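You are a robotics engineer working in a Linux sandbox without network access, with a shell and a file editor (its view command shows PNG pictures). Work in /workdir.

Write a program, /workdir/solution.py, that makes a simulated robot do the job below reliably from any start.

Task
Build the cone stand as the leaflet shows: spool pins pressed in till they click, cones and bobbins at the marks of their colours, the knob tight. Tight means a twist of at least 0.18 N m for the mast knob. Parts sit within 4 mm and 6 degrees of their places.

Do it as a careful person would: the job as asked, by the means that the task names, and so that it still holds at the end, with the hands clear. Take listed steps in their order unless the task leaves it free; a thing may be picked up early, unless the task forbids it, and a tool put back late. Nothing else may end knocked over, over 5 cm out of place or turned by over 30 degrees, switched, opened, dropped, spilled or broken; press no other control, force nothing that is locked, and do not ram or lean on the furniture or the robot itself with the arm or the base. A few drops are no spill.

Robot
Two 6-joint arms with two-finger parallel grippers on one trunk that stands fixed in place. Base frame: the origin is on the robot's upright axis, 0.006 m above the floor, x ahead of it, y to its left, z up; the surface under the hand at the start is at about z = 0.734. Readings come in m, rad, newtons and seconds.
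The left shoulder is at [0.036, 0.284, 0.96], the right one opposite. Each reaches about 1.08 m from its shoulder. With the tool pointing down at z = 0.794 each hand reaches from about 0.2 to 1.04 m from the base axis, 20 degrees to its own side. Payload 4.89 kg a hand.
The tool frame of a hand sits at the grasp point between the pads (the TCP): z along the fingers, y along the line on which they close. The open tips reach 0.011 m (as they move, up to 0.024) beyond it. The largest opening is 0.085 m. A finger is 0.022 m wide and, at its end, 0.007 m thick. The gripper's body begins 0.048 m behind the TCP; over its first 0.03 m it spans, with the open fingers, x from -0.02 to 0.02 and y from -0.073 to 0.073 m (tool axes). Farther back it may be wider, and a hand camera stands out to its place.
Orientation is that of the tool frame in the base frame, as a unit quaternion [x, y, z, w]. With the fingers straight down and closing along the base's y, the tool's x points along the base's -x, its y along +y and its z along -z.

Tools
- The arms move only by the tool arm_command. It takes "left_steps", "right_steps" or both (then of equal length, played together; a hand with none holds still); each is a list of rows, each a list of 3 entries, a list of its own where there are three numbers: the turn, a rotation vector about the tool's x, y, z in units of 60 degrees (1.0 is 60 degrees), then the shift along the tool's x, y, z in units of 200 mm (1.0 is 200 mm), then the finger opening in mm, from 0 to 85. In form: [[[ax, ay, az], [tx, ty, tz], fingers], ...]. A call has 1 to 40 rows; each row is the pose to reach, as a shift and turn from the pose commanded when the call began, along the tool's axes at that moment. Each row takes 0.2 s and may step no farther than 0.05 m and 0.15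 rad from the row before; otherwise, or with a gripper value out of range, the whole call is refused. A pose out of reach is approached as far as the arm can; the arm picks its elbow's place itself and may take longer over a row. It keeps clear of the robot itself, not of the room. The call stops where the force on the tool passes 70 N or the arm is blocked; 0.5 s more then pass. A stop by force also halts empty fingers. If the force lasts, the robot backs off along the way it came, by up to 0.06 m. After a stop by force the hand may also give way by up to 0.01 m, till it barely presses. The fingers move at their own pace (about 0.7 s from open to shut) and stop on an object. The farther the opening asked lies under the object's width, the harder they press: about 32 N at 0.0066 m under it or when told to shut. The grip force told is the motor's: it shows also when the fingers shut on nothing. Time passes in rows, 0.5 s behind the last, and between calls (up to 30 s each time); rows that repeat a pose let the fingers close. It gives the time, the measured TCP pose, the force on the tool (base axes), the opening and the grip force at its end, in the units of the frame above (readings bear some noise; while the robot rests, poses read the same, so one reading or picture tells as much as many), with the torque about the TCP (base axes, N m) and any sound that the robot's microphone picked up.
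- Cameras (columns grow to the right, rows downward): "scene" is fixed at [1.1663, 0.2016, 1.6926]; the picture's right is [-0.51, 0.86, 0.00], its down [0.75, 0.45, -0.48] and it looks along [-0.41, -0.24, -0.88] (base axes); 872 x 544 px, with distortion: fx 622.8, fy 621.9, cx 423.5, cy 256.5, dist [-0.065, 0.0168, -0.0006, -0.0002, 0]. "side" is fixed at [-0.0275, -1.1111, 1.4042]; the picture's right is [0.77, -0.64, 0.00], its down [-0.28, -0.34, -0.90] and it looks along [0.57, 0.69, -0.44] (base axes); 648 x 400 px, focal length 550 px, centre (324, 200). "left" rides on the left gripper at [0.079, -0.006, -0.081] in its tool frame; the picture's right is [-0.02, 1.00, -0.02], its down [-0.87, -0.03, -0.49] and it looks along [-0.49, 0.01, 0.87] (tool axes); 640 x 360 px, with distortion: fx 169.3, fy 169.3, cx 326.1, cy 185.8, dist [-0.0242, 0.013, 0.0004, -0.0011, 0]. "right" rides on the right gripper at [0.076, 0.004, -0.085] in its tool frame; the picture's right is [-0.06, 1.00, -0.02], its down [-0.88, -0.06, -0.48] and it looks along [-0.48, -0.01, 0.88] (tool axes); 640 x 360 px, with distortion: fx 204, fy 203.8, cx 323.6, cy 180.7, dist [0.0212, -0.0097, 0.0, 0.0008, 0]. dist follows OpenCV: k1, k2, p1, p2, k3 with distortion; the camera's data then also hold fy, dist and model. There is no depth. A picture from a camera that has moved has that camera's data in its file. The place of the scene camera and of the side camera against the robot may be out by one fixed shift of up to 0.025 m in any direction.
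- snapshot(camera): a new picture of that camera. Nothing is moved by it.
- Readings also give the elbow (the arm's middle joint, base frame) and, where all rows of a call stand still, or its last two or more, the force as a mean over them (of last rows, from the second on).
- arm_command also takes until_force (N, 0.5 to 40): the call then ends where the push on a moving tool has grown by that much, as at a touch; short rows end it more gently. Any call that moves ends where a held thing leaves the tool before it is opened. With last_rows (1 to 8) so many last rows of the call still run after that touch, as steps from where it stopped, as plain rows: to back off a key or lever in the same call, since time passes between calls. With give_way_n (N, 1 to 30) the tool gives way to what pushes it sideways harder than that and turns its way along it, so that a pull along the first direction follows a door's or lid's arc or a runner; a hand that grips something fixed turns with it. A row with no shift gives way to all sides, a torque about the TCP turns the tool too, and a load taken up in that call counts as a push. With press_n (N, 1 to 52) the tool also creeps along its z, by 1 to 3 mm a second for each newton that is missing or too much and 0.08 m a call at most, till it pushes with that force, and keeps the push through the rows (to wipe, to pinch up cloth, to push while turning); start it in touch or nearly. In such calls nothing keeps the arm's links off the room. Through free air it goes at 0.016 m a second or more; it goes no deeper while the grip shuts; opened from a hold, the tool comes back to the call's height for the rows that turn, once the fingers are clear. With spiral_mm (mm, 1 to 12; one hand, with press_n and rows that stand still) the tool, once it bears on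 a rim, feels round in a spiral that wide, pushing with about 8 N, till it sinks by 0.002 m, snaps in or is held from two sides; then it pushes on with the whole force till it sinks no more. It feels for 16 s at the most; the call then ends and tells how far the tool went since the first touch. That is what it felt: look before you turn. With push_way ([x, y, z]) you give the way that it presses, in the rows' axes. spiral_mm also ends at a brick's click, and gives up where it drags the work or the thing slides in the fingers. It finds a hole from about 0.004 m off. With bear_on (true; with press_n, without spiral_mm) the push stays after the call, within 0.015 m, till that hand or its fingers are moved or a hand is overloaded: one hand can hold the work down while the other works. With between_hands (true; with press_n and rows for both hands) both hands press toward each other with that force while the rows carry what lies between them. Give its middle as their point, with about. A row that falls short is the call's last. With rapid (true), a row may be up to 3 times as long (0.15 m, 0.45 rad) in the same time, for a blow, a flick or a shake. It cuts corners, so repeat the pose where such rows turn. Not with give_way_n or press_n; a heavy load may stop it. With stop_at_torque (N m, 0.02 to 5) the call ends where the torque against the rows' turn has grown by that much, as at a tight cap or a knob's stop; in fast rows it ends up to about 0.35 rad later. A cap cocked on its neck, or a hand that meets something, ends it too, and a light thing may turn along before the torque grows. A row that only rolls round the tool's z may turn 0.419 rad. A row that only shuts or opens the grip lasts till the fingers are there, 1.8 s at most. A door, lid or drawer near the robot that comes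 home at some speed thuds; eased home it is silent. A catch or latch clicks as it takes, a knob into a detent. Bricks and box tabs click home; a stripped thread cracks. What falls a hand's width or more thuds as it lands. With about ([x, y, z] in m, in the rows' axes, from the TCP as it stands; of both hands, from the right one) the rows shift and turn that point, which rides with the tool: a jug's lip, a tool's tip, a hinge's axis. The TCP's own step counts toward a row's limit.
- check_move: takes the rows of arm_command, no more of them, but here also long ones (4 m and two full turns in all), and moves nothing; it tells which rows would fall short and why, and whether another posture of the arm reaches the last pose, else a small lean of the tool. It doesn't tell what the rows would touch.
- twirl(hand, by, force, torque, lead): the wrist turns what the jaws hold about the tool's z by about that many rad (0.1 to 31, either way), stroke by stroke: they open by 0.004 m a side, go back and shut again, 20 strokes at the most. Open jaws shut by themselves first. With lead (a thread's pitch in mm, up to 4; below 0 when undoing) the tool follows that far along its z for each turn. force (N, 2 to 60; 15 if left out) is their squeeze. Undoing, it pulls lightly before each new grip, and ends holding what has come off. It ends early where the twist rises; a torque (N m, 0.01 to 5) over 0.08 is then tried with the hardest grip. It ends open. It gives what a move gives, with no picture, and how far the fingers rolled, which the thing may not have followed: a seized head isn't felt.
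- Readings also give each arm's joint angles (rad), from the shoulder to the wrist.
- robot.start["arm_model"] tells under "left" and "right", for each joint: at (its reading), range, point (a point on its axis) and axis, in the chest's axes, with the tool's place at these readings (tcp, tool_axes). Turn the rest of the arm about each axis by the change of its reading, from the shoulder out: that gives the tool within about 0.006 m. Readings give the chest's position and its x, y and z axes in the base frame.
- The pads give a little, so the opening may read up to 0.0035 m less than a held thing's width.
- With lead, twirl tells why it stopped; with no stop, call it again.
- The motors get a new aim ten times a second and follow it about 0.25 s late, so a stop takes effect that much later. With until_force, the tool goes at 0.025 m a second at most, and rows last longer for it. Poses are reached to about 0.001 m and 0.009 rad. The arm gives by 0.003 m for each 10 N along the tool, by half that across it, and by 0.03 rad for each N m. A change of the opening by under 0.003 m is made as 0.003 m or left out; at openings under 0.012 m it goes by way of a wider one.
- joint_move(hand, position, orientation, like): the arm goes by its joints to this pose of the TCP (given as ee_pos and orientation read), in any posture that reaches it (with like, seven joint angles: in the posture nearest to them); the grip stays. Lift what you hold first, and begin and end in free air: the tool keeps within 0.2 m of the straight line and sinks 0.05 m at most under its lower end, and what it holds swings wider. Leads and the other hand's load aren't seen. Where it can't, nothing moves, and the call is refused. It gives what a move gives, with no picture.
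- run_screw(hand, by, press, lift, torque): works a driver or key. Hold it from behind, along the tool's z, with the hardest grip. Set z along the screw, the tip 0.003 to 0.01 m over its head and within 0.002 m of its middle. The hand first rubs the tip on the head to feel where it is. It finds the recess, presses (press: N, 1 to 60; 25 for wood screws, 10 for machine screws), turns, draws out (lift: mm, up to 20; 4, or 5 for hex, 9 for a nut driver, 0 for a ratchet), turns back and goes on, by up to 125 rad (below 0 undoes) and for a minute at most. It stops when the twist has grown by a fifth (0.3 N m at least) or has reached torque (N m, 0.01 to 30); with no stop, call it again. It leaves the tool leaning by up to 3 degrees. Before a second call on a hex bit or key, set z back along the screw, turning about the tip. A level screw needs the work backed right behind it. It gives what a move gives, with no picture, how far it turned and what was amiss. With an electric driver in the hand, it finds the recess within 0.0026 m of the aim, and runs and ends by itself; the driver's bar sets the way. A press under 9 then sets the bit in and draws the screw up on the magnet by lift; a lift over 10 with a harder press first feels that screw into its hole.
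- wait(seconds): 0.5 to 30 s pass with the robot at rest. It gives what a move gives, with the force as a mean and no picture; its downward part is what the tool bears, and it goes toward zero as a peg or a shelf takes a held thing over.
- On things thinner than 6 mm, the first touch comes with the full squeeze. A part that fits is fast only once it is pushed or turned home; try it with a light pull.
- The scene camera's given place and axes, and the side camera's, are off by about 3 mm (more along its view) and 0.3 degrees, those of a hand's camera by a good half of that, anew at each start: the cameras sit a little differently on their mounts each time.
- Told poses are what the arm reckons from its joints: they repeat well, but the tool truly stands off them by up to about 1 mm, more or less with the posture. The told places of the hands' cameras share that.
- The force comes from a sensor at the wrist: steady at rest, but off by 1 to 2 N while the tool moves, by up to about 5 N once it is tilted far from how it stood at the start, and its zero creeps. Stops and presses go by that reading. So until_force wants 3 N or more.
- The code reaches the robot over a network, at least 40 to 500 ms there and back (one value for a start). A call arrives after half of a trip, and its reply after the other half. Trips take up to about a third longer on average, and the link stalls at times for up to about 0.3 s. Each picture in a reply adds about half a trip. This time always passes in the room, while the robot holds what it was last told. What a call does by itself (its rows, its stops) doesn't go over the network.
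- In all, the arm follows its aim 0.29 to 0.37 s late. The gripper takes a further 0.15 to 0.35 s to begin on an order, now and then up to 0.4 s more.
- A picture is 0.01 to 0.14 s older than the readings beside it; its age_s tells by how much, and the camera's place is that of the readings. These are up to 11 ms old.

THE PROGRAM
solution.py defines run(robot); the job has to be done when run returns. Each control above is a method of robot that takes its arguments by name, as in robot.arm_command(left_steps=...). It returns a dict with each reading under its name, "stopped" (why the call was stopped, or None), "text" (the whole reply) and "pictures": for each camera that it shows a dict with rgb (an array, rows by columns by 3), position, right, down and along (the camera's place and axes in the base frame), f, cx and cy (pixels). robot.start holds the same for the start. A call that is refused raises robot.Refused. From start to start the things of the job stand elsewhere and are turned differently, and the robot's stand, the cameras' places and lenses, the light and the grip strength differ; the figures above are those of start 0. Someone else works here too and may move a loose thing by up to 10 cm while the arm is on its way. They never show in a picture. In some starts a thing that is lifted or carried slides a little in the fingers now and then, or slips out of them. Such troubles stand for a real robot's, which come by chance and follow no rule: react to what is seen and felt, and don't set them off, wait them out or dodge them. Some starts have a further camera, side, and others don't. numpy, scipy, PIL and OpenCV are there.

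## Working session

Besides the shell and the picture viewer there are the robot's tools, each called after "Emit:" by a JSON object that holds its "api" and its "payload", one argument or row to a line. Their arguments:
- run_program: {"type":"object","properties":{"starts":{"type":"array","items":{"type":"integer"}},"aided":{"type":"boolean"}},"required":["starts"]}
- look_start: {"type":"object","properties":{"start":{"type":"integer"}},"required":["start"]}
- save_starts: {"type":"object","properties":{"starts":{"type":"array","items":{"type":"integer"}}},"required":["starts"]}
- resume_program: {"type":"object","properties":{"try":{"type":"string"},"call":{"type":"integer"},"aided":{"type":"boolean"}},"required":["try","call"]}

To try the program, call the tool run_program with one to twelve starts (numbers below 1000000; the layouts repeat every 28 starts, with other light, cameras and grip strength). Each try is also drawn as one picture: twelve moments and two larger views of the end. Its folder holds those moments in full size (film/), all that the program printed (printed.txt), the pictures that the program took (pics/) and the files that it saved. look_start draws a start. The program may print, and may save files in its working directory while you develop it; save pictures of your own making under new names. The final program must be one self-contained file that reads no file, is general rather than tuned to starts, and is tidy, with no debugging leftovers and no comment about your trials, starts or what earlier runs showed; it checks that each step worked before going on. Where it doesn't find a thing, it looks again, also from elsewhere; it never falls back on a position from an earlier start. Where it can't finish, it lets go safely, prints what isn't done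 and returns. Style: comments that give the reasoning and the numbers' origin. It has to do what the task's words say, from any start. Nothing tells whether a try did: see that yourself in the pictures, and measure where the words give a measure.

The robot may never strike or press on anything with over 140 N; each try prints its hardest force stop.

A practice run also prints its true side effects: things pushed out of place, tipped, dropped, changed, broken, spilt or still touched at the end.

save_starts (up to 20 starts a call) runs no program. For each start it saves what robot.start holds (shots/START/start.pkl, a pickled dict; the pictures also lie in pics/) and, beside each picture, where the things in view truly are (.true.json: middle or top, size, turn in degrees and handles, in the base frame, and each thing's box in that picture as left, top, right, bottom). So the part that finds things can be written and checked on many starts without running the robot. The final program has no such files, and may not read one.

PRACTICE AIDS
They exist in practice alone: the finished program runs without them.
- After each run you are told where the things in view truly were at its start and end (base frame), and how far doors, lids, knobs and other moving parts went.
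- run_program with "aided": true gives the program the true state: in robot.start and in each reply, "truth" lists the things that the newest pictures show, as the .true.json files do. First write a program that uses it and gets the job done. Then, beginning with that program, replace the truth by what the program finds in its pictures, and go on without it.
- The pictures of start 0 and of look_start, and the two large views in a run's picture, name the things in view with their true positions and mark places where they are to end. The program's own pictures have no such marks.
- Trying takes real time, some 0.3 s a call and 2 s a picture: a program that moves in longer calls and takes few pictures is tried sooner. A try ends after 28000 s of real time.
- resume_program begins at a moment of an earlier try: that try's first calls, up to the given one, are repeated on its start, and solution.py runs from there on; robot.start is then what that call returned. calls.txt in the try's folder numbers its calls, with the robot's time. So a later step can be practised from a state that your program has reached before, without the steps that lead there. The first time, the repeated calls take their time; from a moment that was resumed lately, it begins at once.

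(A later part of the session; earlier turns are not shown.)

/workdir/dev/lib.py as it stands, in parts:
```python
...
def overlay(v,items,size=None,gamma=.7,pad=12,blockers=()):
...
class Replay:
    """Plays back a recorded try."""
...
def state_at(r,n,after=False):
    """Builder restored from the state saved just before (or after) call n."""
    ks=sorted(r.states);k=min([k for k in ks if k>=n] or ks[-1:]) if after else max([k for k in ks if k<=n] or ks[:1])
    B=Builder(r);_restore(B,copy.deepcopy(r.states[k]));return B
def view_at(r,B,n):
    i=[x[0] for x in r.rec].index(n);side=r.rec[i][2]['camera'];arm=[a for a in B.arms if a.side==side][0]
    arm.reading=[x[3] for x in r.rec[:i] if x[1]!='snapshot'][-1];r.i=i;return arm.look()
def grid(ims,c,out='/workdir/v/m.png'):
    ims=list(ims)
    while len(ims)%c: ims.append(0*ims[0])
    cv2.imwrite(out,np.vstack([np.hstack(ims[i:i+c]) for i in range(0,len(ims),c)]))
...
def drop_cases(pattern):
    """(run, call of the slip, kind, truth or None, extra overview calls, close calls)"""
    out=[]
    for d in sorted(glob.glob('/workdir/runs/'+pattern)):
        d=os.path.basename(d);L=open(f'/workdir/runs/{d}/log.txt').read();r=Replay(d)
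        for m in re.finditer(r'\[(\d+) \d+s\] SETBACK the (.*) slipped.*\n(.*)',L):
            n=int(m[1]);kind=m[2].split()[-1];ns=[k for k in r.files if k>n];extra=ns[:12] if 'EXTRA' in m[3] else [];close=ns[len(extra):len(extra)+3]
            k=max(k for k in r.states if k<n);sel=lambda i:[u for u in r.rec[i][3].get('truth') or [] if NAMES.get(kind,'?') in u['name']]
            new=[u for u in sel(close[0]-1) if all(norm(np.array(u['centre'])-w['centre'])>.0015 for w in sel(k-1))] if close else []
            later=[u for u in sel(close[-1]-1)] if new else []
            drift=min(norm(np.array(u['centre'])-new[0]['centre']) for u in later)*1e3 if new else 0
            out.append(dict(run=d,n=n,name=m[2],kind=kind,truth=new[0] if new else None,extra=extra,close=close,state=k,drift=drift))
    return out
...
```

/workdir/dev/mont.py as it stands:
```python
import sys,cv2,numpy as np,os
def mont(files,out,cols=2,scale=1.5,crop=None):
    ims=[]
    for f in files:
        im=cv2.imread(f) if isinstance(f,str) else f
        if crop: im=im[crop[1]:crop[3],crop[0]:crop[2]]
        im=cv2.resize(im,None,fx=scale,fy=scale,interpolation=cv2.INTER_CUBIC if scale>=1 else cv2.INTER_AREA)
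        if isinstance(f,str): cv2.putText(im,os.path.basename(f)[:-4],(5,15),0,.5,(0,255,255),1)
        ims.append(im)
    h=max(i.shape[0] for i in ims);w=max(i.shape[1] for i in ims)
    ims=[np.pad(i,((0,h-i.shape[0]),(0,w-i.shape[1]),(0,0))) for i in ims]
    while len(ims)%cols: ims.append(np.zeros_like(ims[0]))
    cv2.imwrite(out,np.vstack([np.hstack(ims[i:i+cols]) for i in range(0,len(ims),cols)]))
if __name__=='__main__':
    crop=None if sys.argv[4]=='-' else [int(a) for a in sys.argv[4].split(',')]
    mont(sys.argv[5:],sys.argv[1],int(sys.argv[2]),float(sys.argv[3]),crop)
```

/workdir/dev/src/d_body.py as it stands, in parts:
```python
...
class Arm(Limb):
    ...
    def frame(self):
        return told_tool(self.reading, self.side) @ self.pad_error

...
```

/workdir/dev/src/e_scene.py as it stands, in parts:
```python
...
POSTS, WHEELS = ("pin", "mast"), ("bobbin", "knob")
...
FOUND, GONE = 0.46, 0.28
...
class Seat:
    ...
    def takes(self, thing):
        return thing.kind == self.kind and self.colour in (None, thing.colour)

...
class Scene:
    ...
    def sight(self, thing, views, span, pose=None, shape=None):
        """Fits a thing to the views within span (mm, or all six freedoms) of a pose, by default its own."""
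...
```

View /workdir/v/m.png

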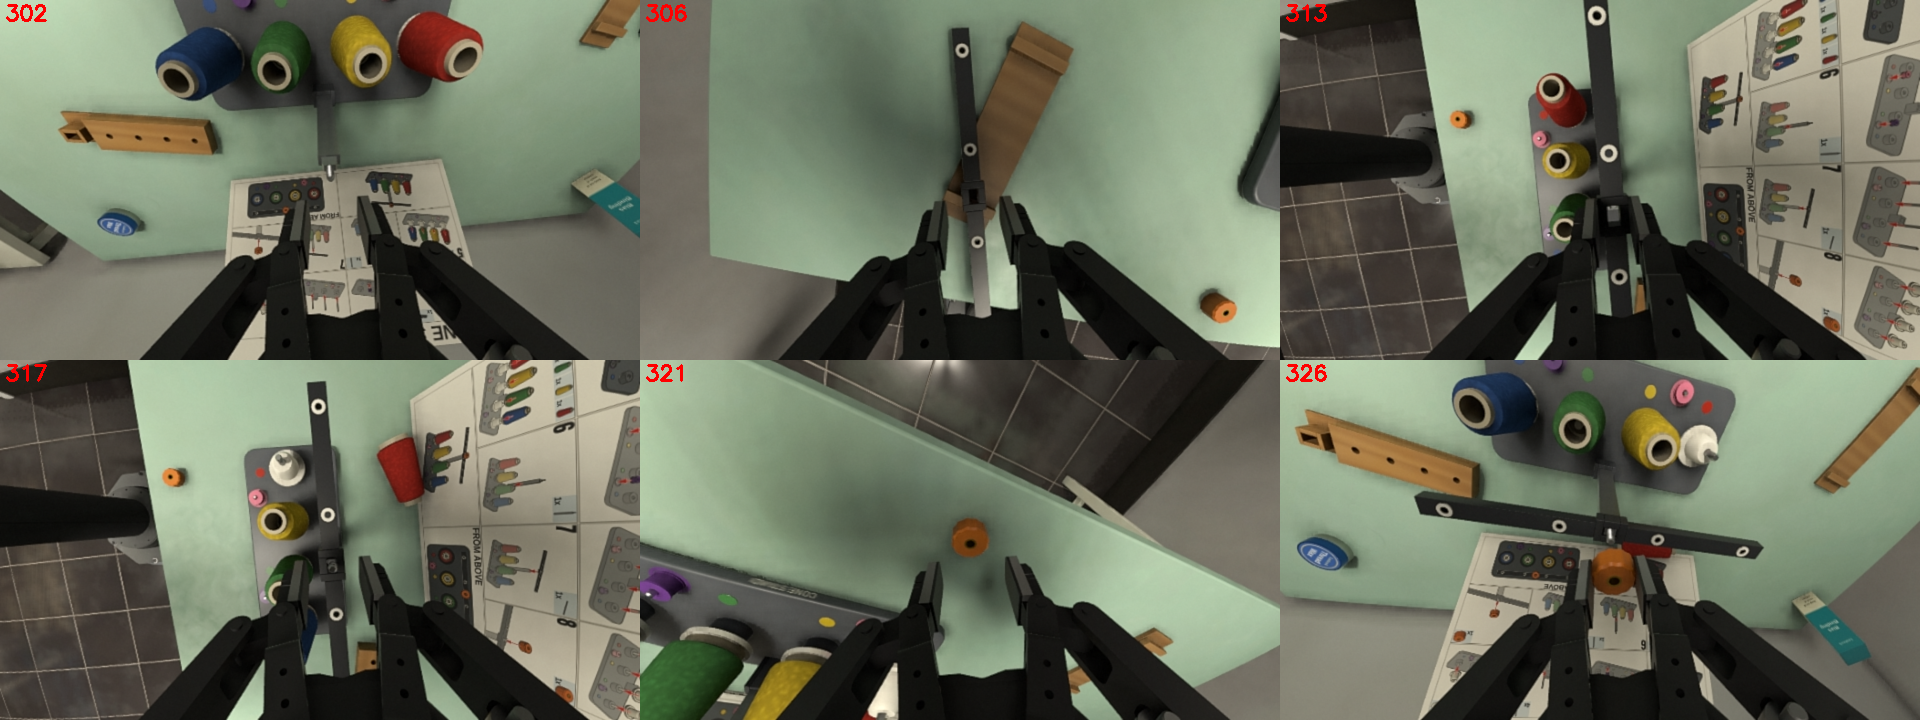

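```bash
cd /workdir; nproc; cat dev/endcheck.py | head -40
```

```text
2
# measures the bar's and knob's final pose in the last picture; montage of the last film frames
exec(open('/workdir/dev/lib.py').read())
for d in [d for g in sys.argv[1:] for d in sorted(glob.glob('/workdir/runs/'+g)) if os.path.exists(d+'/rec.pkl') and 'TIGHT True' in open(d+'/log.txt').read()]:
    r=Replay(os.path.basename(d));B=state_at(r,9999);S=B.scene;v=view_at(r,B,max(r.files));bar,=S.all('bar')
    x=S.sight(bar,[v],(1,1,1,.06,.01,.01));x=S.sight(bar,[v],(1,1,1,.02,.01,.01),x.frame);o=inv(bar.frame)@x.frame
    print(d.split('start')[1],'yaw %.1f tilt %.1f m%.2f'%(heading(o)/DEG,tilt(o)/DEG,x.merit),o[:3,3].round(1),'s%.2f'%S.scale,''.join(c[0] for c in B.marks['cone']),B.marks['bobbin'][0])
```

```bash
cd /workdir && export OMP_NUM_THREADS=1 && cat > dev/seated.py <<'E'
import warnings;warnings.simplefilter('ignore')
exec(open('/workdir/dev/lib.py').read())
from multiprocessing import Pool
def job(d):
    r=Replay(d);out=[];L=open(r.d+'/log.txt').read()
    for n in [int(m) for m in re.findall(r'\[(\d+) \d+s\]   refresh',L)]:
        if n not in r.files or n<min(r.states): continue
        B=state_at(r,n);S=B.scene;v=view_at(r,B,n)
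        f=S.sight(S.foot,[v],.7)
        for i,s in enumerate(S.seats):
            if s.part and norm(s.part.middle-v.eye)<420:
                x=S.sight(s.part,[v],0.7)
                cov=any(o.part and o.kind=='cone' and o.base is s.base for o in S.seats)
                out.append((d,n,i,s.kind,cov,x.merit,x.share,norm(s.part.middle-v.eye),f.merit,f.share))
    return out
ds=[os.path.basename(d) for p in('019','020') for d in sorted(glob.glob(f'/workdir/runs/{p}_*'))]
with Pool(os.cpu_count()) as P: R=sum(P.map(job,ds,1),[])
pickle.dump(R,open('/tmp/seated.pkl','wb'))
for k,cov in [('bobbin',0),('pin',0),('holder',0),('holder',1),('cone',1),('mast',0),('bar',0),('knob',0)]:
    for lo,hi in((.2,.4),(.4,.6),(.6,2)):
        m=np.array([x[5] for x in R if x[3]==k and x[4]==cov and lo<x[6]<=hi])
        if len(m): print(k,cov,lo,len(m),np.percentile(m,[0,.5,2,10,50]),(m<GONE).sum())
E
time python dev/seated.py
```

```text
bobbin 0 0.2 147 [0.   0.   0.   0.44 0.82] 12
bobbin 0 0.4 431 [0.   0.38 0.59 0.71 0.86] 2
bobbin 0 0.6 765 [-0.01  0.2   0.53  0.71  0.88] 6
pin 0 0.2 600 [-0.4  -0.24 -0.02  0.13  0.53] 110
pin 0 0.4 37 [0.24 0.24 0.25 0.4  0.68] 3
pin 0 0.6 424 [-0.4  -0.17 -0.11  0.    0.52] 82
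holder 0 0.2 61 [0.26 0.32 0.46 0.57 0.78] 1
holder 0 0.4 81 [0.   0.   0.06 0.54 0.82] 5
holder 0 0.6 579 [-0.01  0.    0.    0.15  0.8 ] 72
holder 1 0.2 56 [0.13 0.15 0.21 0.41 0.67] 2
cone 1 0.2 108 [0.   0.01 0.11 0.72 0.91] 5
cone 1 0.4 105 [0.   0.   0.01 0.14 0.89] 13
cone 1 0.6 687 [0.   0.   0.55 0.84 0.94] 10
mast 0 0.2 36 [0.14 0.15 0.19 0.24 0.61] 5
mast 0 0.4 37 [0.1  0.17 0.35 0.49 0.65] 1
mast 0 0.6 40 [-0.06 -0.05 -0.03  0.    0.31] 18
bar 0 0.4 9 [0.83 0.83 0.83 0.84 0.88] 0
bar 0 0.6 91 [0.32 0.33 0.36 0.69 0.84] 0
knob 0 0.6 60 [0.49 0.49 0.52 0.61 0.86] 0
real	2m4.609s
user	3m53.338s
sys	0m8.728s
```

```bash
cd /workdir && export OMP_NUM_THREADS=1 && cat > /tmp/a.py <<'E'
import warnings;warnings.simplefilter('ignore')
exec(open('/workdir/dev/lib.py').read())
R=pickle.load(open('/tmp/seated.pkl','rb'));Ls={};ims=[]
for x in R:
    d,n=x[:2];L=Ls.setdefault(d,open(f'/workdir/runs/{d}/log.txt').read())
    typ='held' if re.search(r'\[%d \d+s\]   grip'%n,L) else 'conf' if re.search(r'\[%d \d+s\] (  confirm|SETBACK.*seat)'%n,L) else 'grasp'
    if x[3] not in POSTS and x[6]>.6 and x[5]<GONE and not (x[3]=='holder' and typ!='grasp'):
        print(d,n,typ,x[2],x[3],np.array(x[5:]))
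        r=Replay(d);B=state_at(r,n);v=view_at(r,B,n);p=B.scene.seats[x[2]].part
        im=overlay(v,[(p.shape,p.frame)],(300,240),pad=40);cv2.putText(im,f'{d[-3:]} {n} {typ}',(3,18),0,.6,(0,0,255),2);ims.append(im)
grid(ims,6)
E
python /tmp/a.py
```

```text
019_start166 247 held 0 bobbin [  0.01   0.67 260.47   0.55   0.44]
019_start168 311 held 12 cone [  0.     0.62 236.66   0.62   0.46]
019_start170 296 held 12 cone [  0.27   0.8  244.55   0.71   0.3 ]
019_start170 307 held 12 cone [  0.     0.62 242.87   0.63   0.5 ]
019_start172 226 held 0 bobbin [  0.26   0.6  331.35   0.64   0.41]
019_start173 263 held 1 bobbin [ -0.01   0.64 303.75   0.52   0.38]
019_start173 267 conf 1 bobbin [  0.21   0.64 281.96   0.74   0.33]
020_start177 229 held 12 cone [  0.     0.61 251.57   0.6    0.43]
020_start178 248 held 0 bobbin [  0.16   0.6  328.52   0.57   0.4 ]
020_start180 250 grasp 6 holder [  0.15   0.68 281.2    0.65   0.06]
020_start180 281 grasp 6 holder [  0.06   0.73 282.49   0.69   0.06]
020_start183 207 held 11 cone [  0.02   0.61 250.61   0.61   0.5 ]
020_start184 235 held 0 bobbin [  0.08   0.61 331.84   0.53   0.4 ]
020_start184 251 held 12 cone [  0.     0.61 249.22   0.63   0.46]
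020_start186 317 conf 10 cone [  0.     1.   297.04   0.74   0.25]
020_start186 326 held 10 cone [  0.     0.96 295.93   0.78   0.33]
020_start186 330 conf 10 cone [  0.     0.97 300.68   0.8    0.35]
020_start186 332 conf 10 cone [  0.     0.97 298.6    0.77   0.24]
```

View /workdir/v/m.png

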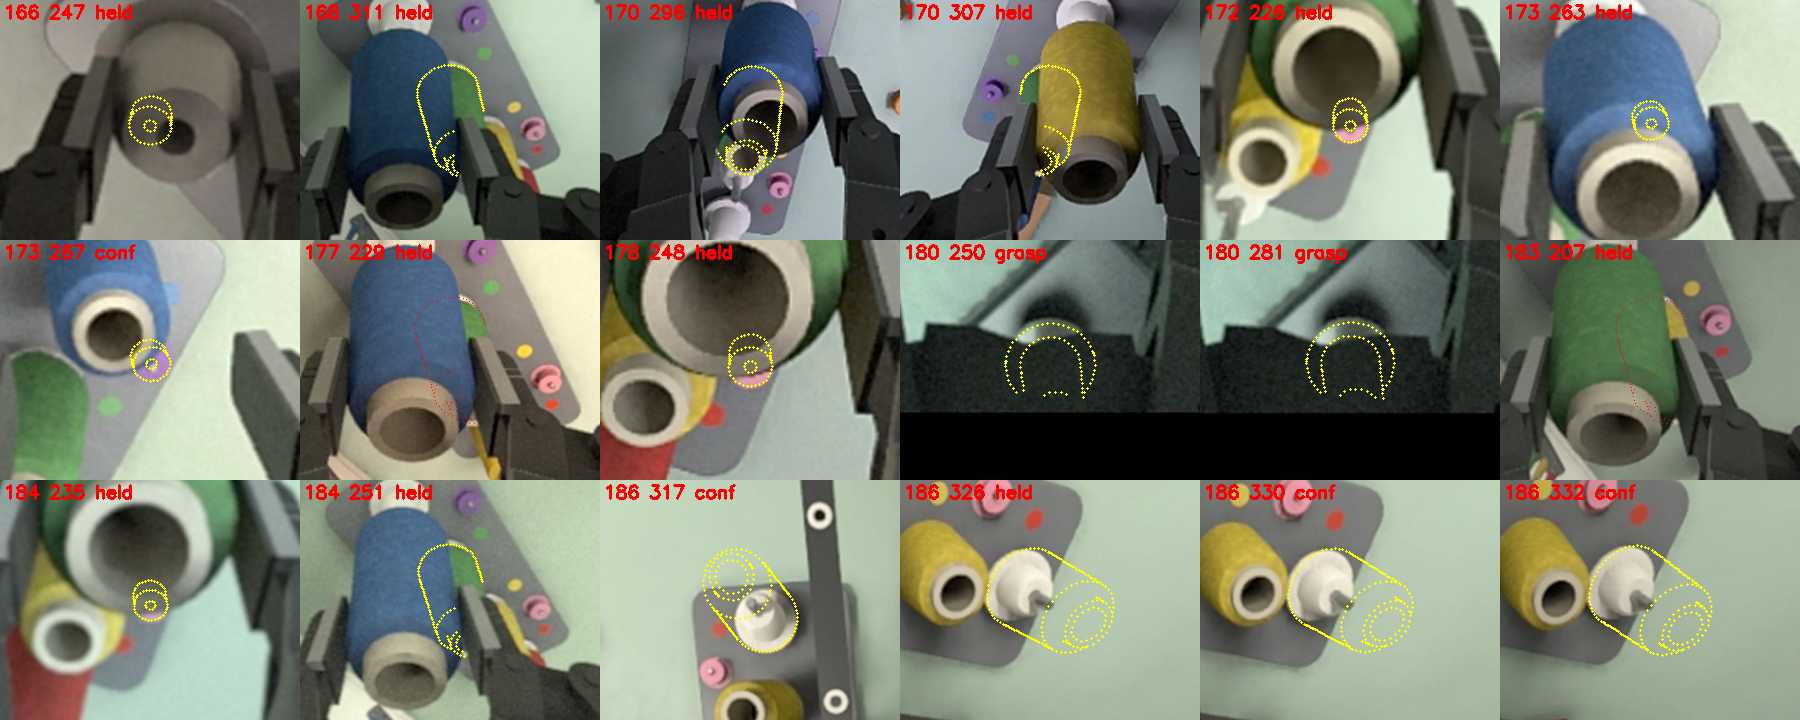

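```bash
cd /workdir && export OMP_NUM_THREADS=1; cat > /tmp/a.py <<'E'
import warnings;warnings.simplefilter('ignore')
exec(open('/workdir/dev/lib.py').read())
for d in [os.path.basename(d) for p in('019','020') for d in sorted(glob.glob(f'/workdir/runs/{p}_*'))]:
    r=Replay(d);B=state_at(r,0);S=B.scene;ns=sorted(r.files);V=[view_at(r,B,n) for n in ns[:22]];o=[]
    for s in S.seats[:2]:
        p=[t for t in S.things if s.takes(t)][0]
        one=[S.sight(p,[v],.7,s.frame()) for v in V if norm(s.frame()[:3,3]-v.eye)<420]
        one=[x.merit for x in one if x.share>.6]
        o+=[np.percentile(one,[10,50,90]),'%.2f %.2f %.2f'%(S.sight(p,V[13:16],.7,s.frame()).merit,S.sight(p,V[18:21],.7,s.frame()).merit,S.sight(p,V[:12],.7,s.frame()).merit)]
    print(d[-3:],*o)
E
python /tmp/a.py; dev/sec 020_start182 40 330 170 | head -60
```

```text
166 [0.39 0.46 0.69] 0.33 0.43 0.22 [0.27 0.36 0.45] 0.28 0.28 0.12
167 [0.31 0.5  0.63] 0.39 0.37 0.23 [0.26 0.37 0.43] 0.41 0.23 0.16
168 [0.38 0.46 0.67] 0.44 0.47 0.19 [0.1  0.23 0.42] 0.36 0.20 0.10
169 [0.34 0.46 0.56] 0.62 0.55 0.24 [0.33 0.4  0.53] 0.29 0.45 0.10
170 [0.46 0.48 0.63] 0.50 0.46 0.19 [0.27 0.38 0.46] 0.40 0.31 0.12
172 [0.41 0.55 0.63] 0.43 0.49 0.20 [0.09 0.43 0.51] 0.44 0.17 0.06
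173 [0.34 0.45 0.5 ] 0.47 0.38 0.21 [0.3  0.43 0.63] 0.27 0.49 0.19
174 [0.41 0.46 0.59] 0.43 0.33 0.19 [0.11 0.16 0.45] 0.28 0.16 0.14
175 [0.45 0.61 0.71] 0.62 0.55 0.22 [0.07 0.3  0.53] 0.22 0.17 0.15
176 [0.41 0.46 0.5 ] 0.43 0.43 0.16 [0.3  0.45 0.55] 0.37 0.28 0.08
177 [0.4  0.45 0.48] 0.32 0.47 0.25 [0.15 0.33 0.58] 0.42 0.19 0.21
178 [0.42 0.45 0.57] 0.32 0.40 0.21 [0.13 0.29 0.52] 0.29 0.21 0.19
179 [0.42 0.53 0.72] 0.64 0.46 0.16 [0.41 0.46 0.54] 0.21 0.43 0.14
180 [0.45 0.62 0.68] 0.61 0.41 0.12 [0.11 0.32 0.36] 0.35 0.11 0.09
181 [0.29 0.43 0.47] 0.37 0.38 0.21 [0.13 0.25 0.41] 0.39 0.09 0.10
182 [0.41 0.46 0.61] 0.57 0.42 0.15 [0.13 0.31 0.45] 0.35 0.18 0.08
183 [0.36 0.46 0.55] 0.46 0.43 0.19 [0.24 0.42 0.45] 0.33 0.23 0.09
184 [0.46 0.55 0.7 ] 0.60 0.43 0.23 [0.21 0.36 0.46] 0.42 0.26 0.13
185 [0.46 0.61 0.72] 0.40 0.49 0.21 [0.2  0.4  0.57] 0.38 0.35 0.14
186 [0.4  0.55 0.68] 0.46 0.45 0.20 [0.18 0.34 0.48] 0.28 0.27 0.06
[51 125s] CAL table 733.8 scale 1.0559 (array([ 0.12, -0.11, 1.1 ]), array([-1.11, -1.56, -0.46]), array([0.65, 0.25, 0.34])) (array([-1.77, -1.04, -0.96]), array([-0.72,
[51 125s] things foot [ 869. -184. 734.]; leaflet [1048. -202. 734.]; rack [ 890. -488. 734.]; mast [ 858. -569. 739.]; pin [ 892. -483. 739.]; pin [ 876. -522. 739.]; pi
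[51 125s] things bar [754. 352. 736.]; cradle [749. 309. 734.]; holder [ 592. -281. 734.]; holder [ 612. -559. 734.]; holder [ 705. -481. 734.]; holder [ 739. -614. 734.]
[51 125s] MOVE right pink bobbin cost 0.1 yaw 15 lean -6 grip [ 1. 0. 27.] -> foot [834. -90. 749.]
[57 168s] picked w 21.9 of 21.8 merit 1.00 
[59 173s] grip [-0.06 0. -0. ] s0.66 sh0.61 [-0.17 0. -0. ] s0.66 sh0.61 
[60 180s] THREAD bobbin calls 1 gap 0.0
[63 183s] confirm pink bobbin m0.92 sh0.62 [ 0.03 -0.2 0.01] t0.0 
[63 183s] MOVE right purple bobbin cost 0.0 yaw 15 lean -0 grip [ 0. 0. 26.] -> foot [ 793. -249. 749.]
[68 195s] picked w 21.6 of 21.8 merit 1.02 
[69 197s] SETBACK the purple bobbin slipped out of the fingers
[92 245s] things purple bobbin [ 697. -259. 745.];
[92 245s] MOVE right purple bobbin cost 1.4 yaw 9 lean -40 grip [-16. 0. 27.] -> foot [ 793. -249. 749.]
[98 267s] SETBACK the fingers shut to 0 mm on the purple bobbin, not to 22
[122 315s] things purple bobbin [ 678. -270. 745.];
[122 315s] MOVE right purple bobbin cost 1.2 yaw -56 lean -40 grip [-16. 0. 27.] -> foot [ 793. -249. 749.]
[128 336s] SETBACK the fingers shut to 0 mm on the purple bobbin, not to 22
[152 385s] things purple bobbin [ 661. -242. 745.];
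[152 385s] MOVE right purple bobbin cost 1.4 yaw 4 lean -40 grip [-16. 0. 27.] -> foot [ 793. -249. 749.]
[158 404s] SETBACK the fingers shut to 0 mm on the purple bobbin, not to 22
[181 450s] things purple bobbin [ 650. -241. 745.];
[181 450s] MOVE right purple bobbin cost 2.6 yaw 19 lean -48 grip [-14. 0. 28.] -> foot [ 793. -249. 749.]
[187 468s] SETBACK the fingers shut to 0 mm on the purple bobbin, not to 22
[210 515s] things purple bobbin [ 637. -258. 745.];
[210 515s] MOVE right purple bobbin cost 1.4 yaw -21 lean -48 grip [-14. 0. 28.] -> foot [ 793. -249. 749.]
[216 536s] SETBACK the fingers shut to 0 mm on the purple bobbin, not to 22
[240 584s] things purple bobbin [ 622. -242. 745.];
[240 584s] MOVE right purple bobbin cost 1.2 yaw 42 lean -40 grip [-16. 0. 27.] -> foot [ 793. -249. 749.]
[246 604s] SETBACK the fingers shut to 0 mm on the purple bobbin, not to 22
[269 651s] things purple bobbin [ 597. -248. 736.];
[269 651s] MOVE right purple bobbin cost 0.7 yaw -90 lean 4 grip [ 3. 0. 28.] -> foot [ 793. -249. 749.]
[274 670s] picked w 21.9 of 21.8 merit 0.92 
[276 674s] grip [-0.11 0.06 -0. ] s0.73 sh0.61 [-0.37 0.07 -0. ] s0.74 sh0.61 
[278 684s] THREAD bobbin calls 2 gap 0.4
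[281 687s] confirm purple bobbin m1.03 sh0.63 [-0.11 0.11 -0.53] t0.0 
[281 687s] MOVE right pin cost 0.2 yaw -111 lean 6 grip [-1. 0. 73.] -> foot [897. -63. 749.]
[287 706s] picked w 8.3 of 8.2 merit 0.95 
[290 713s] grip [-0.2 0.23 0. ] s0.54 sh0.47 [-0.57 0.23 0. ] s0.56 sh0.47 
[292 719s] SOUND [ 0.06 -0. 0.58]
[293 724s] THREAD pin calls 1 gap 4.9
[297 732s] confirm pin m0.46 sh0.85 [0.02 0.11 3.65] t0.1 
[297 732s] MOVE right pin cost 0.1 yaw -111 lean 0 grip [ 0. 0. 72.] -> foot [ 877. -143. 749.]
[303 749s] picked w 8.3 of 8.2 merit 0.96 
[305 755s] grip [-0.17 -0.07 0. ] s0.26 sh0.43 [-1.08 -0.06 0. ] s0.32 sh0.40 
[307 761s] SOUND [ 0. -0. 0.3]
[308 765s] THREAD pin calls 1 gap 10.3
[313 775s] confirm pin m0.43 sh0.78 [ 0.07 -0.3 -0.96] t0.1 
[313 775s] MOVE right pin cost 0.2 yaw -96 lean 6 grip [-1. 0. 73.] -> foot [ 856. -223. 749.]
[318 790s] picked w 8.3 of 8.2 merit 1.03 
[320 794s] grip [-0.11 -0.1 0. ] s0.35 sh0.47 [-1.1 -0.09 0. ] s0.45 sh0.45 
[322 801s] SOUND [0.01 0. 0.07]
[323 806s] THREAD pin calls 1 gap 4.8
[327 813s] confirm pin m0.55 sh0.82 [ 0.07 -0.47 1.58] t0.3 
[327 813s] MOVE right pin cost 0.8 yaw -96 lean 24 grip [-6. 0. 74.] -> foot [ 836. -303. 749.]
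```

```bash
cd /workdir && cat dev/src/c_vision.py
```

```text
# ---------------------------------------------------------------- pictures

# Hues in degrees, measured against the table's colour, which takes out each camera's cast.
HUES = {"red": 2, "orange": 31, "wood": 29, "yellow": 51, "green": 118, "teal": -172, "blue": -143,
        "purple": -84, "pink": -38}


def packed(image):
    """An image in whole hundredths, which halves the room that some thirty views take."""
    return np.round(100 * image).astype(np.int16)


def sample(image, pixels, how=cv2.INTER_LINEAR):
    """A packed image's values at a two-dimensional array of pixels; 0 outside."""
    return cv2.remap(image, pixels.astype(np.float32), None, how) / np.float32(100)


class View:
    """One picture, with its camera's frame, its arm's side and tool frame, and the hand's solids."""

    def __init__(self, picture, camera, side=None, hand=(), tool=None):
        self.rgb = np.asarray(picture["rgb"], np.uint8)
        self.focal = np.array([picture["f"], picture.get("fy", picture["f"])])
        # The told centre counts from the picture's corner, OpenCV from the first pixel's middle.
        self.centre = np.array([picture["cx"], picture["cy"]]) - 0.5
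        self.lens = np.array(picture.get("dist", np.zeros(5)), float)
        self.size = np.array(self.rgb.shape[1::-1])
        self.camera, self.side, self.hand, self.tool = camera, side, list(hand), tool

    @property
    def eye(self):
        return self.camera[:3, 3]

    def without_hand(self):
        """The same view with nothing taken to be hidden by the fingers."""
        view = copy.copy(self)
        view.hand = []
        return view

    def project(self, points):
        local = (points - self.eye) @ self.camera[:3, :3]
        depth = np.maximum(local[..., 2], 1e-3)
        x, y = local[..., 0] / depth, local[..., 1] / depth
        k1, k2, p1, p2, k3 = self.lens
        # Beyond the picture's corners the lens polynomial would fold points back in.
        r2 = np.minimum(x * x + y * y, self.widest)
        x, y = np.clip(x, -9, 9), np.clip(y, -9, 9)
        swell = 1 + r2 * (k1 + r2 * (k2 + r2 * k3))
        return np.stack([x * swell + 2 * p1 * x * y + p2 * (r2 + 2 * x * x),
                         y * swell + 2 * p2 * x * y + p1 * (r2 + 2 * y * y)], -1) * self.focal + self.centre

    @cached_property
    def widest(self):
        """The squared slope of a ray up to which the lens model still spreads rays outward."""
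        k1, k2, _, _, k3 = self.lens
        r2 = np.linspace(0, 9, 91)
        return r2[np.cumprod(1 + r2 * (3 * k1 + r2 * (5 * k2 + r2 * 7 * k3)) > 0.2).sum() - 1]

    def inside(self, pixels, border=4):
        return ((pixels > border) & (pixels < self.size - 1 - border)).all(-1)

    def sees(self, points, blockers=()):
        seen = self.inside(self.project(points))
        seen[seen] = ~hidden(points[seen], self.eye, [*self.hand, *blockers], 1.0)
        return seen

    @cached_property
    def smooth(self):
        return packed(cv2.GaussianBlur(self.rgb.astype(np.float32), (0, 0), 0.7))

    @cached_property
    def grain(self):
        """Each pixel's edge direction as (cos, sin) of twice its angle, fading to 0 in the noise.

        A faint edge counts as much as a strong one, so light and colour cast do not matter.
        """
        tone = np.sqrt(self.smooth / np.float32(100) + 4)
        dx, dy = cv2.Scharr(tone, -1, 1, 0) / 32, cv2.Scharr(tone, -1, 0, 1) / 32
        power = (dx * dx + dy * dy).sum(-1)
        field = np.dstack([(dx * dx - dy * dy).sum(-1), (2 * dx * dy).sum(-1)])
        # An edge's blurred flanks are held down against its crest.
        crest = cv2.dilate(power, np.ones((3, 3), np.uint8))
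        return packed(field / (0.7 * power + 0.3 * crest + 3 * np.median(power) + 1e-3)[..., None])

    def grain_in_space(self):
        """Per pixel the six terms of the quadratic form that rates a 3-D tangent against its edge."""
        pixels = np.dstack(np.meshgrid(*map(np.arange, self.size)))
        rays = np.dstack([(pixels - self.centre) / self.focal, np.ones(pixels.shape[:2])])
        rays = unit(rays).astype(np.float32)
        angle = np.arctan2(self.grain[..., 1], self.grain[..., 0]) / 2
        across = unit(np.cross(rays, np.dstack([-np.sin(angle), np.cos(angle), 0 * angle])))
        axes = self.camera[:3, :3].T.astype(np.float32)
        form = squares(np.cross(rays, across) @ axes) - squares(across @ axes)
        return form * norm(self.grain / np.float32(100), axis=-1, keepdims=True)

    @cached_property
    def tint(self):
        """Per pixel: how light it is against its surroundings (-1 to 1), and its colour as a 2-D vector."""
        light = np.log(self.smooth / np.float32(100) + 12)
        red, green, blue = np.moveaxis(light - np.median(light[::4, ::4][self.clear_of_hand[::4, ::4] > 0], 0), -1, 0)
        around = cv2.resize(ndimage.median_filter(light[4::8, 4::8].mean(-1), 9), tuple(self.size))
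        return packed(np.dstack([np.tanh(2 * (light.mean(-1) - around)), red - (green + blue) / 2, 0.866 * (green - blue)]))

    @cached_property
    def clear_of_hand(self):
        mask = np.ones(self.rgb.shape[:2], np.uint8)
        for solid in self.hand:
            ahead = solid.corners[(solid.corners - self.eye) @ self.camera[:3, 2] > 10]
            if len(ahead) > 2:
                cv2.fillConvexPoly(mask, cv2.convexHull(self.project(ahead).astype(np.int32)), 0)
        return cv2.erode(mask, np.ones((9, 9), np.uint8))


def painted(tint, colour):
    """How well tints show a colour, 0 to 1.

    Hues scatter by some 10 degrees and greys stay under a length of 0.12. Pink fades to a pale lilac in bright light.
    """
    scatter, faint = (28, 0.14) if colour == "pink" else (17, 0.2)
    chroma = tint[..., 1] + 1j * tint[..., 2]
    miss = wrap(np.angle(chroma) - HUES.get(colour, 0) * DEG)
    return abs(chroma) ** 2 / (abs(chroma) ** 2 + faint ** 2) * np.exp(-0.5 * (miss / (scatter * DEG)) ** 2)


def likeness(shape, pose, colour, views, blockers=()):
    """How well the pictures show the shape's light, dark and coloured spots: 0 by chance, 1 at best.

    Light and dark tell nothing on a shaded side. Without a spot to go by, the value neither passes nor fails the shape.
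    """
    points = apply(pose, shape.spots[:, :3])
    shown, counts = np.zeros((len(points), 2)), np.zeros(len(points))
    for view in views:
        seen = view.sees(points, blockers) & ((shape.spots[:, 3] == 0) | (abs(pose[2, 2]) > 0.3))
        if len(shape.lines):
            seen &= ~hidden(shape.spots[:, :3], apply(inv(pose), view.eye), shape.solids, -0.3)
        if seen.any():
            tint = sample(view.tint, view.project(points[None, seen]))[0]
            shown[seen] += np.c_[tint[:, 0], painted(tint, colour)]
            counts += seen
    return (shown * shape.spots[:, 3:]).sum() / (counts @ abs(shape.spots[:, 3:]).sum(1)) if counts.any() else 0.25


def squares(vectors):
    """Six terms whose dot product for two vectors is the square of theirs."""
    x, y, z = np.moveaxis(vectors, -1, 0)
    return np.stack([x * x, y * y, z * z, 2 ** 0.5 * x * y, 2 ** 0.5 * x * z, 2 ** 0.5 * y * z], -1)


class Trace:
    """A shape's visible edge points in one view, and how they move with the unknowns of a fit."""

    def __init__(self, shape, place, values, view, blockers):
        self.view, self.place, self.values = view, place, values
        pose = place(values, view)
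        edges = shape.edges(apply(inv(pose), view.eye))
        self.edges = edges[view.sees(apply(pose, edges[:, :3]), blockers)]
        self.points = apply(pose, self.edges[:, :3])
        self.share = len(self.edges) / max(len(edges), 1)
        self.pixels = view.project(self.points)
        tangents = unit(view.project(self.points + 0.1 * self.edges[:, 3:] @ pose[:3, :3].T) - self.pixels)
        self.normals = tangents[:, ::-1] * (1, -1)

    @cached_property
    def by_shift(self):
        """Pixels per mm of shift, as (point, 2, 3)."""
        return np.stack([self.view.project(self.points + 0.1 * axis) - self.pixels for axis in np.eye(3)], -1) / 0.1

    @cached_property
    def by_value(self):
        """Pixels per unit of each unknown, as (point, 2, unknown)."""
        shifts = [apply(self.place(self.values + 1e-4 * step, self.view), self.edges[:, :3]) - self.points
                  for step in np.eye(len(self.values))]
        return self.by_shift @ np.stack(shifts, -1) / 1e-4

    def agreement(self, trials=None):
        """For each trial set of values and each point: 1 on an edge of the right direction, 0 on none."""
        pixels = self.pixels[None]
        if trials is not None:
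            pixels = pixels + np.tensordot(trials - self.values, self.by_value, (1, 2))
        x, y = self.normals.T
        grain = sample(self.view.grain, pixels)
        return grain[..., 0] * (x * x - y * y) + grain[..., 1] * 2 * x * y

    def misses(self, values, reach):
        """How many pixels along its normal each point lies from the likeliest edge, and that edge's weight."""
        steps = np.arange(-reach - 1, reach + 1.1, 0.5)
        pixels = self.pixels + self.by_value @ (values - self.values)
        profile = sample(self.view.smooth, pixels[:, None] + steps[:, None] * self.normals[:, None], cv2.INTER_CUBIC)
        slope = norm(profile[:, 2:] - profile[:, :-2], axis=2)
        before, here, after, steps = slope[:, :-2], slope[:, 1:-1], slope[:, 2:], steps[2:-2]
        appeal = (here >= before) * (here > after) * np.sqrt(here) * np.exp(-(steps / reach) ** 2)
        best = np.arange(len(pixels)), appeal.argmax(1)
        vertex = (before[best] - after[best]) / np.minimum(before[best] - 2 * here[best] + after[best], -1e-6)
        # Slopes under about 3 grey levels a pixel are mostly grain.
        weight = (appeal[best] > 0) * here[best] ** 2 / (here[best] ** 2 + 9)
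        return steps[best[1]] + np.clip(vertex, -1, 1) / 4, weight


Match = namedtuple("Match", "values score share")


def fit(shape, place, spread, views, blockers=(), roam=1.0, play=0.3, rounds=1):
    """Lays a shape's edges on the pictures' edges.

    place(values, view) is the shape's frame for the unknown values, which are expected within
    spread of 0; roam times that range is combed first. Each view may be off by play mm.
    The match's score runs from 0 (chance) to 1; its share adds up how much of the shape each view shows.
    """
    spread = np.array(spread, float)
    values = np.zeros(len(spread))

    def trace_all():
        traces = [Trace(shape, place, values, view, blockers) for view in views
                  if view.inside(view.project(apply(place(values, view), shape.lines[:, :3]))).any()]
        return [trace for trace in traces if len(trace.edges) >= 8]

    traces = trace_all()
    if traces and roam:
        dice = np.random.default_rng(0)
        best = values[None]
        for width in (1.0, 0.4, 0.15):
            trials = best[dice.integers(len(best), size=250)] + dice.normal(size=(250, len(spread))) * spread * roam * width
            trials = np.vstack([best, trials])
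            merit = np.hstack([trace.agreement(trials) for trace in traces]).mean(1)
            best = trials[np.argsort(0.004 * ((trials / spread) ** 2).sum(1) - merit)[:6]]
        values = best[0]
        traces = trace_all()
    for reaches in [(5, 4, 3)] * (rounds - 1) + [(3, 2.5, 2), (2, 1.5, 1.5)]:
        for reach in reaches:
            system, pull = np.diag(spread ** -2), -values / spread ** 2
            for trace in traces:
                miss, weight = trace.misses(values, reach)
                weight = weight / (1 + (3 * miss / reach) ** 2)
                slopes = np.einsum("ni,nik->nk", trace.normals, np.dstack([trace.by_value, trace.by_shift]))
                full, drive = (slopes.T * weight) @ slopes, (slopes.T * weight) @ miss
                # The view's own shift is solved for and dropped (Schur complement).
                taken = full[:-3, -3:] @ inv(full[-3:, -3:] + np.eye(3) / play ** 2)
                system = system + full[:-3, :-3] - taken @ full[-3:, :-3]
                pull = pull + drive[:-3] - taken @ drive[-3:]
            values = values + np.linalg.solve(system, pull)
        traces = trace_all()
    if not traces:
        return Match(values, 0.0, 0.0)
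    return Match(values, np.hstack([trace.agreement() for trace in traces]).mean(), sum(t.share for t in traces))


def nudged(pose, values):
    """A frame shifted along the base's axes and turned about them: values are x, y, z, yaw, roll, pitch."""
    x, y, z, yaw, roll, pitch = np.r_[values, np.zeros(6 - len(values))]
    result = frame(turn=(roll, pitch, yaw)) @ pose
    result[:3, 3] = pose[:3, 3] + (x, y, z)
    return result


class Sweep:
    """Looks for shapes all over an area of the table, in many views at once.

    The views' edges are cast onto level planes and averaged there, so that only what truly lies at
    a plane's height stays sharp. A shape's edges are then correlated with the planes that they lie in.
    """

    CELL = 2.0
    LAYER = 4.0

    def __init__(self, views):
        self.sources, self.earlier = [], None
        for view in views:
            terms = np.dstack([packed(view.grain_in_space()), view.tint, packed(view.clear_of_hand)])
            self.sources.append((view, [part * view.clear_of_hand[..., None] for part in np.split(terms, (3, 6), 2)]))

    def since(self, views):
        """The same sweep without the edges that these earlier views show as well."""
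        sweep = copy.copy(self)
        sweep.earlier = Sweep(views) if views else None
        return sweep

    def plane(self, grid, z, colour, coarse):
        """A level plane's six edge terms, its tone and how well it shows the colour."""
        points = np.dstack([grid, np.full(grid.shape[:2], z)])
        total = 0
        for view, images in self.sources:
            pixels = cv2.resize(view.project(points).astype(np.float32), None, fx=2, fy=2)
            total = total + cv2.merge([cv2.remap(image, pixels, None, cv2.INTER_NEAREST) for image in images])
        total = cv2.resize(total, None, fx=1 / coarse, fy=1 / coarse) / np.float32(100)
        mean = total[..., :9] / (total[..., 9:] + 0.5)
        mean[..., 7] = painted(mean[..., 6:], colour)
        terms = np.moveaxis(mean[..., :8], -1, 0)
        if self.earlier:
            terms[:6] -= self.earlier.plane(grid, z, colour, coarse)[:6]
        return terms

    def candidates(self, area, shape, colour, rest, yaws, count):
        """The likeliest frames in an area (low and high corner) for a shape that lies as the frame rest does."""
        counts = [fft.next_fast_len(int(span / self.CELL / 2) + 1) for span in area[1] - area[0]]
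        # Projecting every second cell is enough; the pixels in between are interpolated.
        grid = area[0] + self.CELL * (2 * np.dstack(np.meshgrid(*map(np.arange, counts), indexing="ij")) + 0.5)
        eye = apply(inv(rest), rest[:3, 3] + (-50, -50, 1000))
        lines = shape.edges(eye)
        spots = shape.spots[~hidden(shape.spots[:, :3], eye, shape.solids if len(lines) else [], -0.3)]
        points = apply(rest, np.vstack([lines[:, :3], spots[:, :3]]))
        turns = np.array([frame(turn=yaw * UP)[:3, :3].T for yaw in yaws])
        terms = np.zeros((len(yaws), len(points), 8))
        terms[:, :len(lines), :6] = squares(lines[:, 3:] @ rest[:3, :3].T @ turns) / max(len(lines), 1)
        terms[:, len(lines):, 6:] = 0.5 * spots[:, 3:] / (abs(spots[:, 3:]).sum() + 1e-9)
        coarse = 1 if len(yaws) <= 12 else 2
        cell, size = self.CELL * coarse, tuple(2 * np.array(counts) // coarse)
        cells = np.round(-(points @ turns)[..., :2] / cell).astype(int) % size
        layers = np.round(points[:, 2] / self.LAYER)
        spectra = [0] * len(yaws)
        for layer in np.unique(layers):
            rows = layers == layer
            plane = self.plane(grid, points[rows, 2].mean(), colour, coarse)
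            for term in np.flatnonzero(abs(terms[:, rows]).max((0, 1)) > 1e-4):
                seen = fft.rfft2(plane[term])
                for index in range(len(yaws)):
                    kernel = np.zeros(size, np.float32)
                    np.add.at(kernel, tuple(cells[index, rows].T), terms[index, rows, term])
                    spectra[index] = spectra[index] + fft.rfft2(kernel) * seen
        merits = np.array([fft.irfft2(spectra.pop(0), size) for _ in yaws])
        peaks = np.argwhere(merits == ndimage.maximum_filter(merits, (len(yaws) // 3 + 1, 5, 5), mode="wrap"))
        peaks = peaks[np.argsort(-merits[tuple(peaks.T)])[:count]]
        first = area[0] + (cell - self.CELL) / 2
        return [frame((*(first + cell * peak[1:]), 0), yaws[peak[0]] * UP) @ rest for peak in peaks]
```

```bash
cd /workdir && export OMP_NUM_THREADS=1 && cat > /tmp/a.py <<'E'
import warnings;warnings.simplefilter('ignore')
exec(open('/workdir/dev/lib.py').read())
r=Replay('020_start182');ims=[]
for m in (92,122,152,181,210,240):
    B=state_at(r,m);S=B.scene;p=[t for t in S.things if str(t)=='purple bobbin'][0]
    ns=[n for n in sorted(r.files) if n<=m][-10:];nx=[n for n in sorted(r.files) if n>m][:2]
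    for n in ns[:3]+ns[-1:]+nx:
        v=view_at(r,B,n);t=[x[3]['time_s'] for x in r.rec[:n] if 'time_s' in x[3]][-1]
        im=overlay(v,[(p.shape,p.frame)],(280,200),pad=18);cv2.putText(im,f'{n} {t:.0f}s',(3,18),0,.6,(0,0,255),2);ims.append(im)
grid(ims,6)
E
python /tmp/a.py; dev/sec 020_start182 92 130 200 XXX
```

```text
[92 245s] things purple bobbin [ 697. -259. 745.];
[92 245s] MOVE right purple bobbin cost 1.4 yaw 9 lean -40 grip [-16. 0. 27.] -> foot [ 793. -249. 749.]
[95 262s] cmd {'until_force': 7} - z 0.7615 F [-0.9, -1.4, 1.5] Tz -0.1 w 0.0364
[98 267s] SETBACK the fingers shut to 0 mm on the purple bobbin, not to 22
[122 315s] things purple bobbin [ 678. -270. 745.];
[122 315s] MOVE right purple bobbin cost 1.2 yaw -56 lean -40 grip [-16. 0. 27.] -> foot [ 793. -249. 749.]
[125 331s] cmd {'until_force': 7} - z 0.7608 F [0.6, -0.1, 0.8] Tz 0.08 w 0.036
[128 336s] SETBACK the fingers shut to 0 mm on the purple bobbin, not to 22
```

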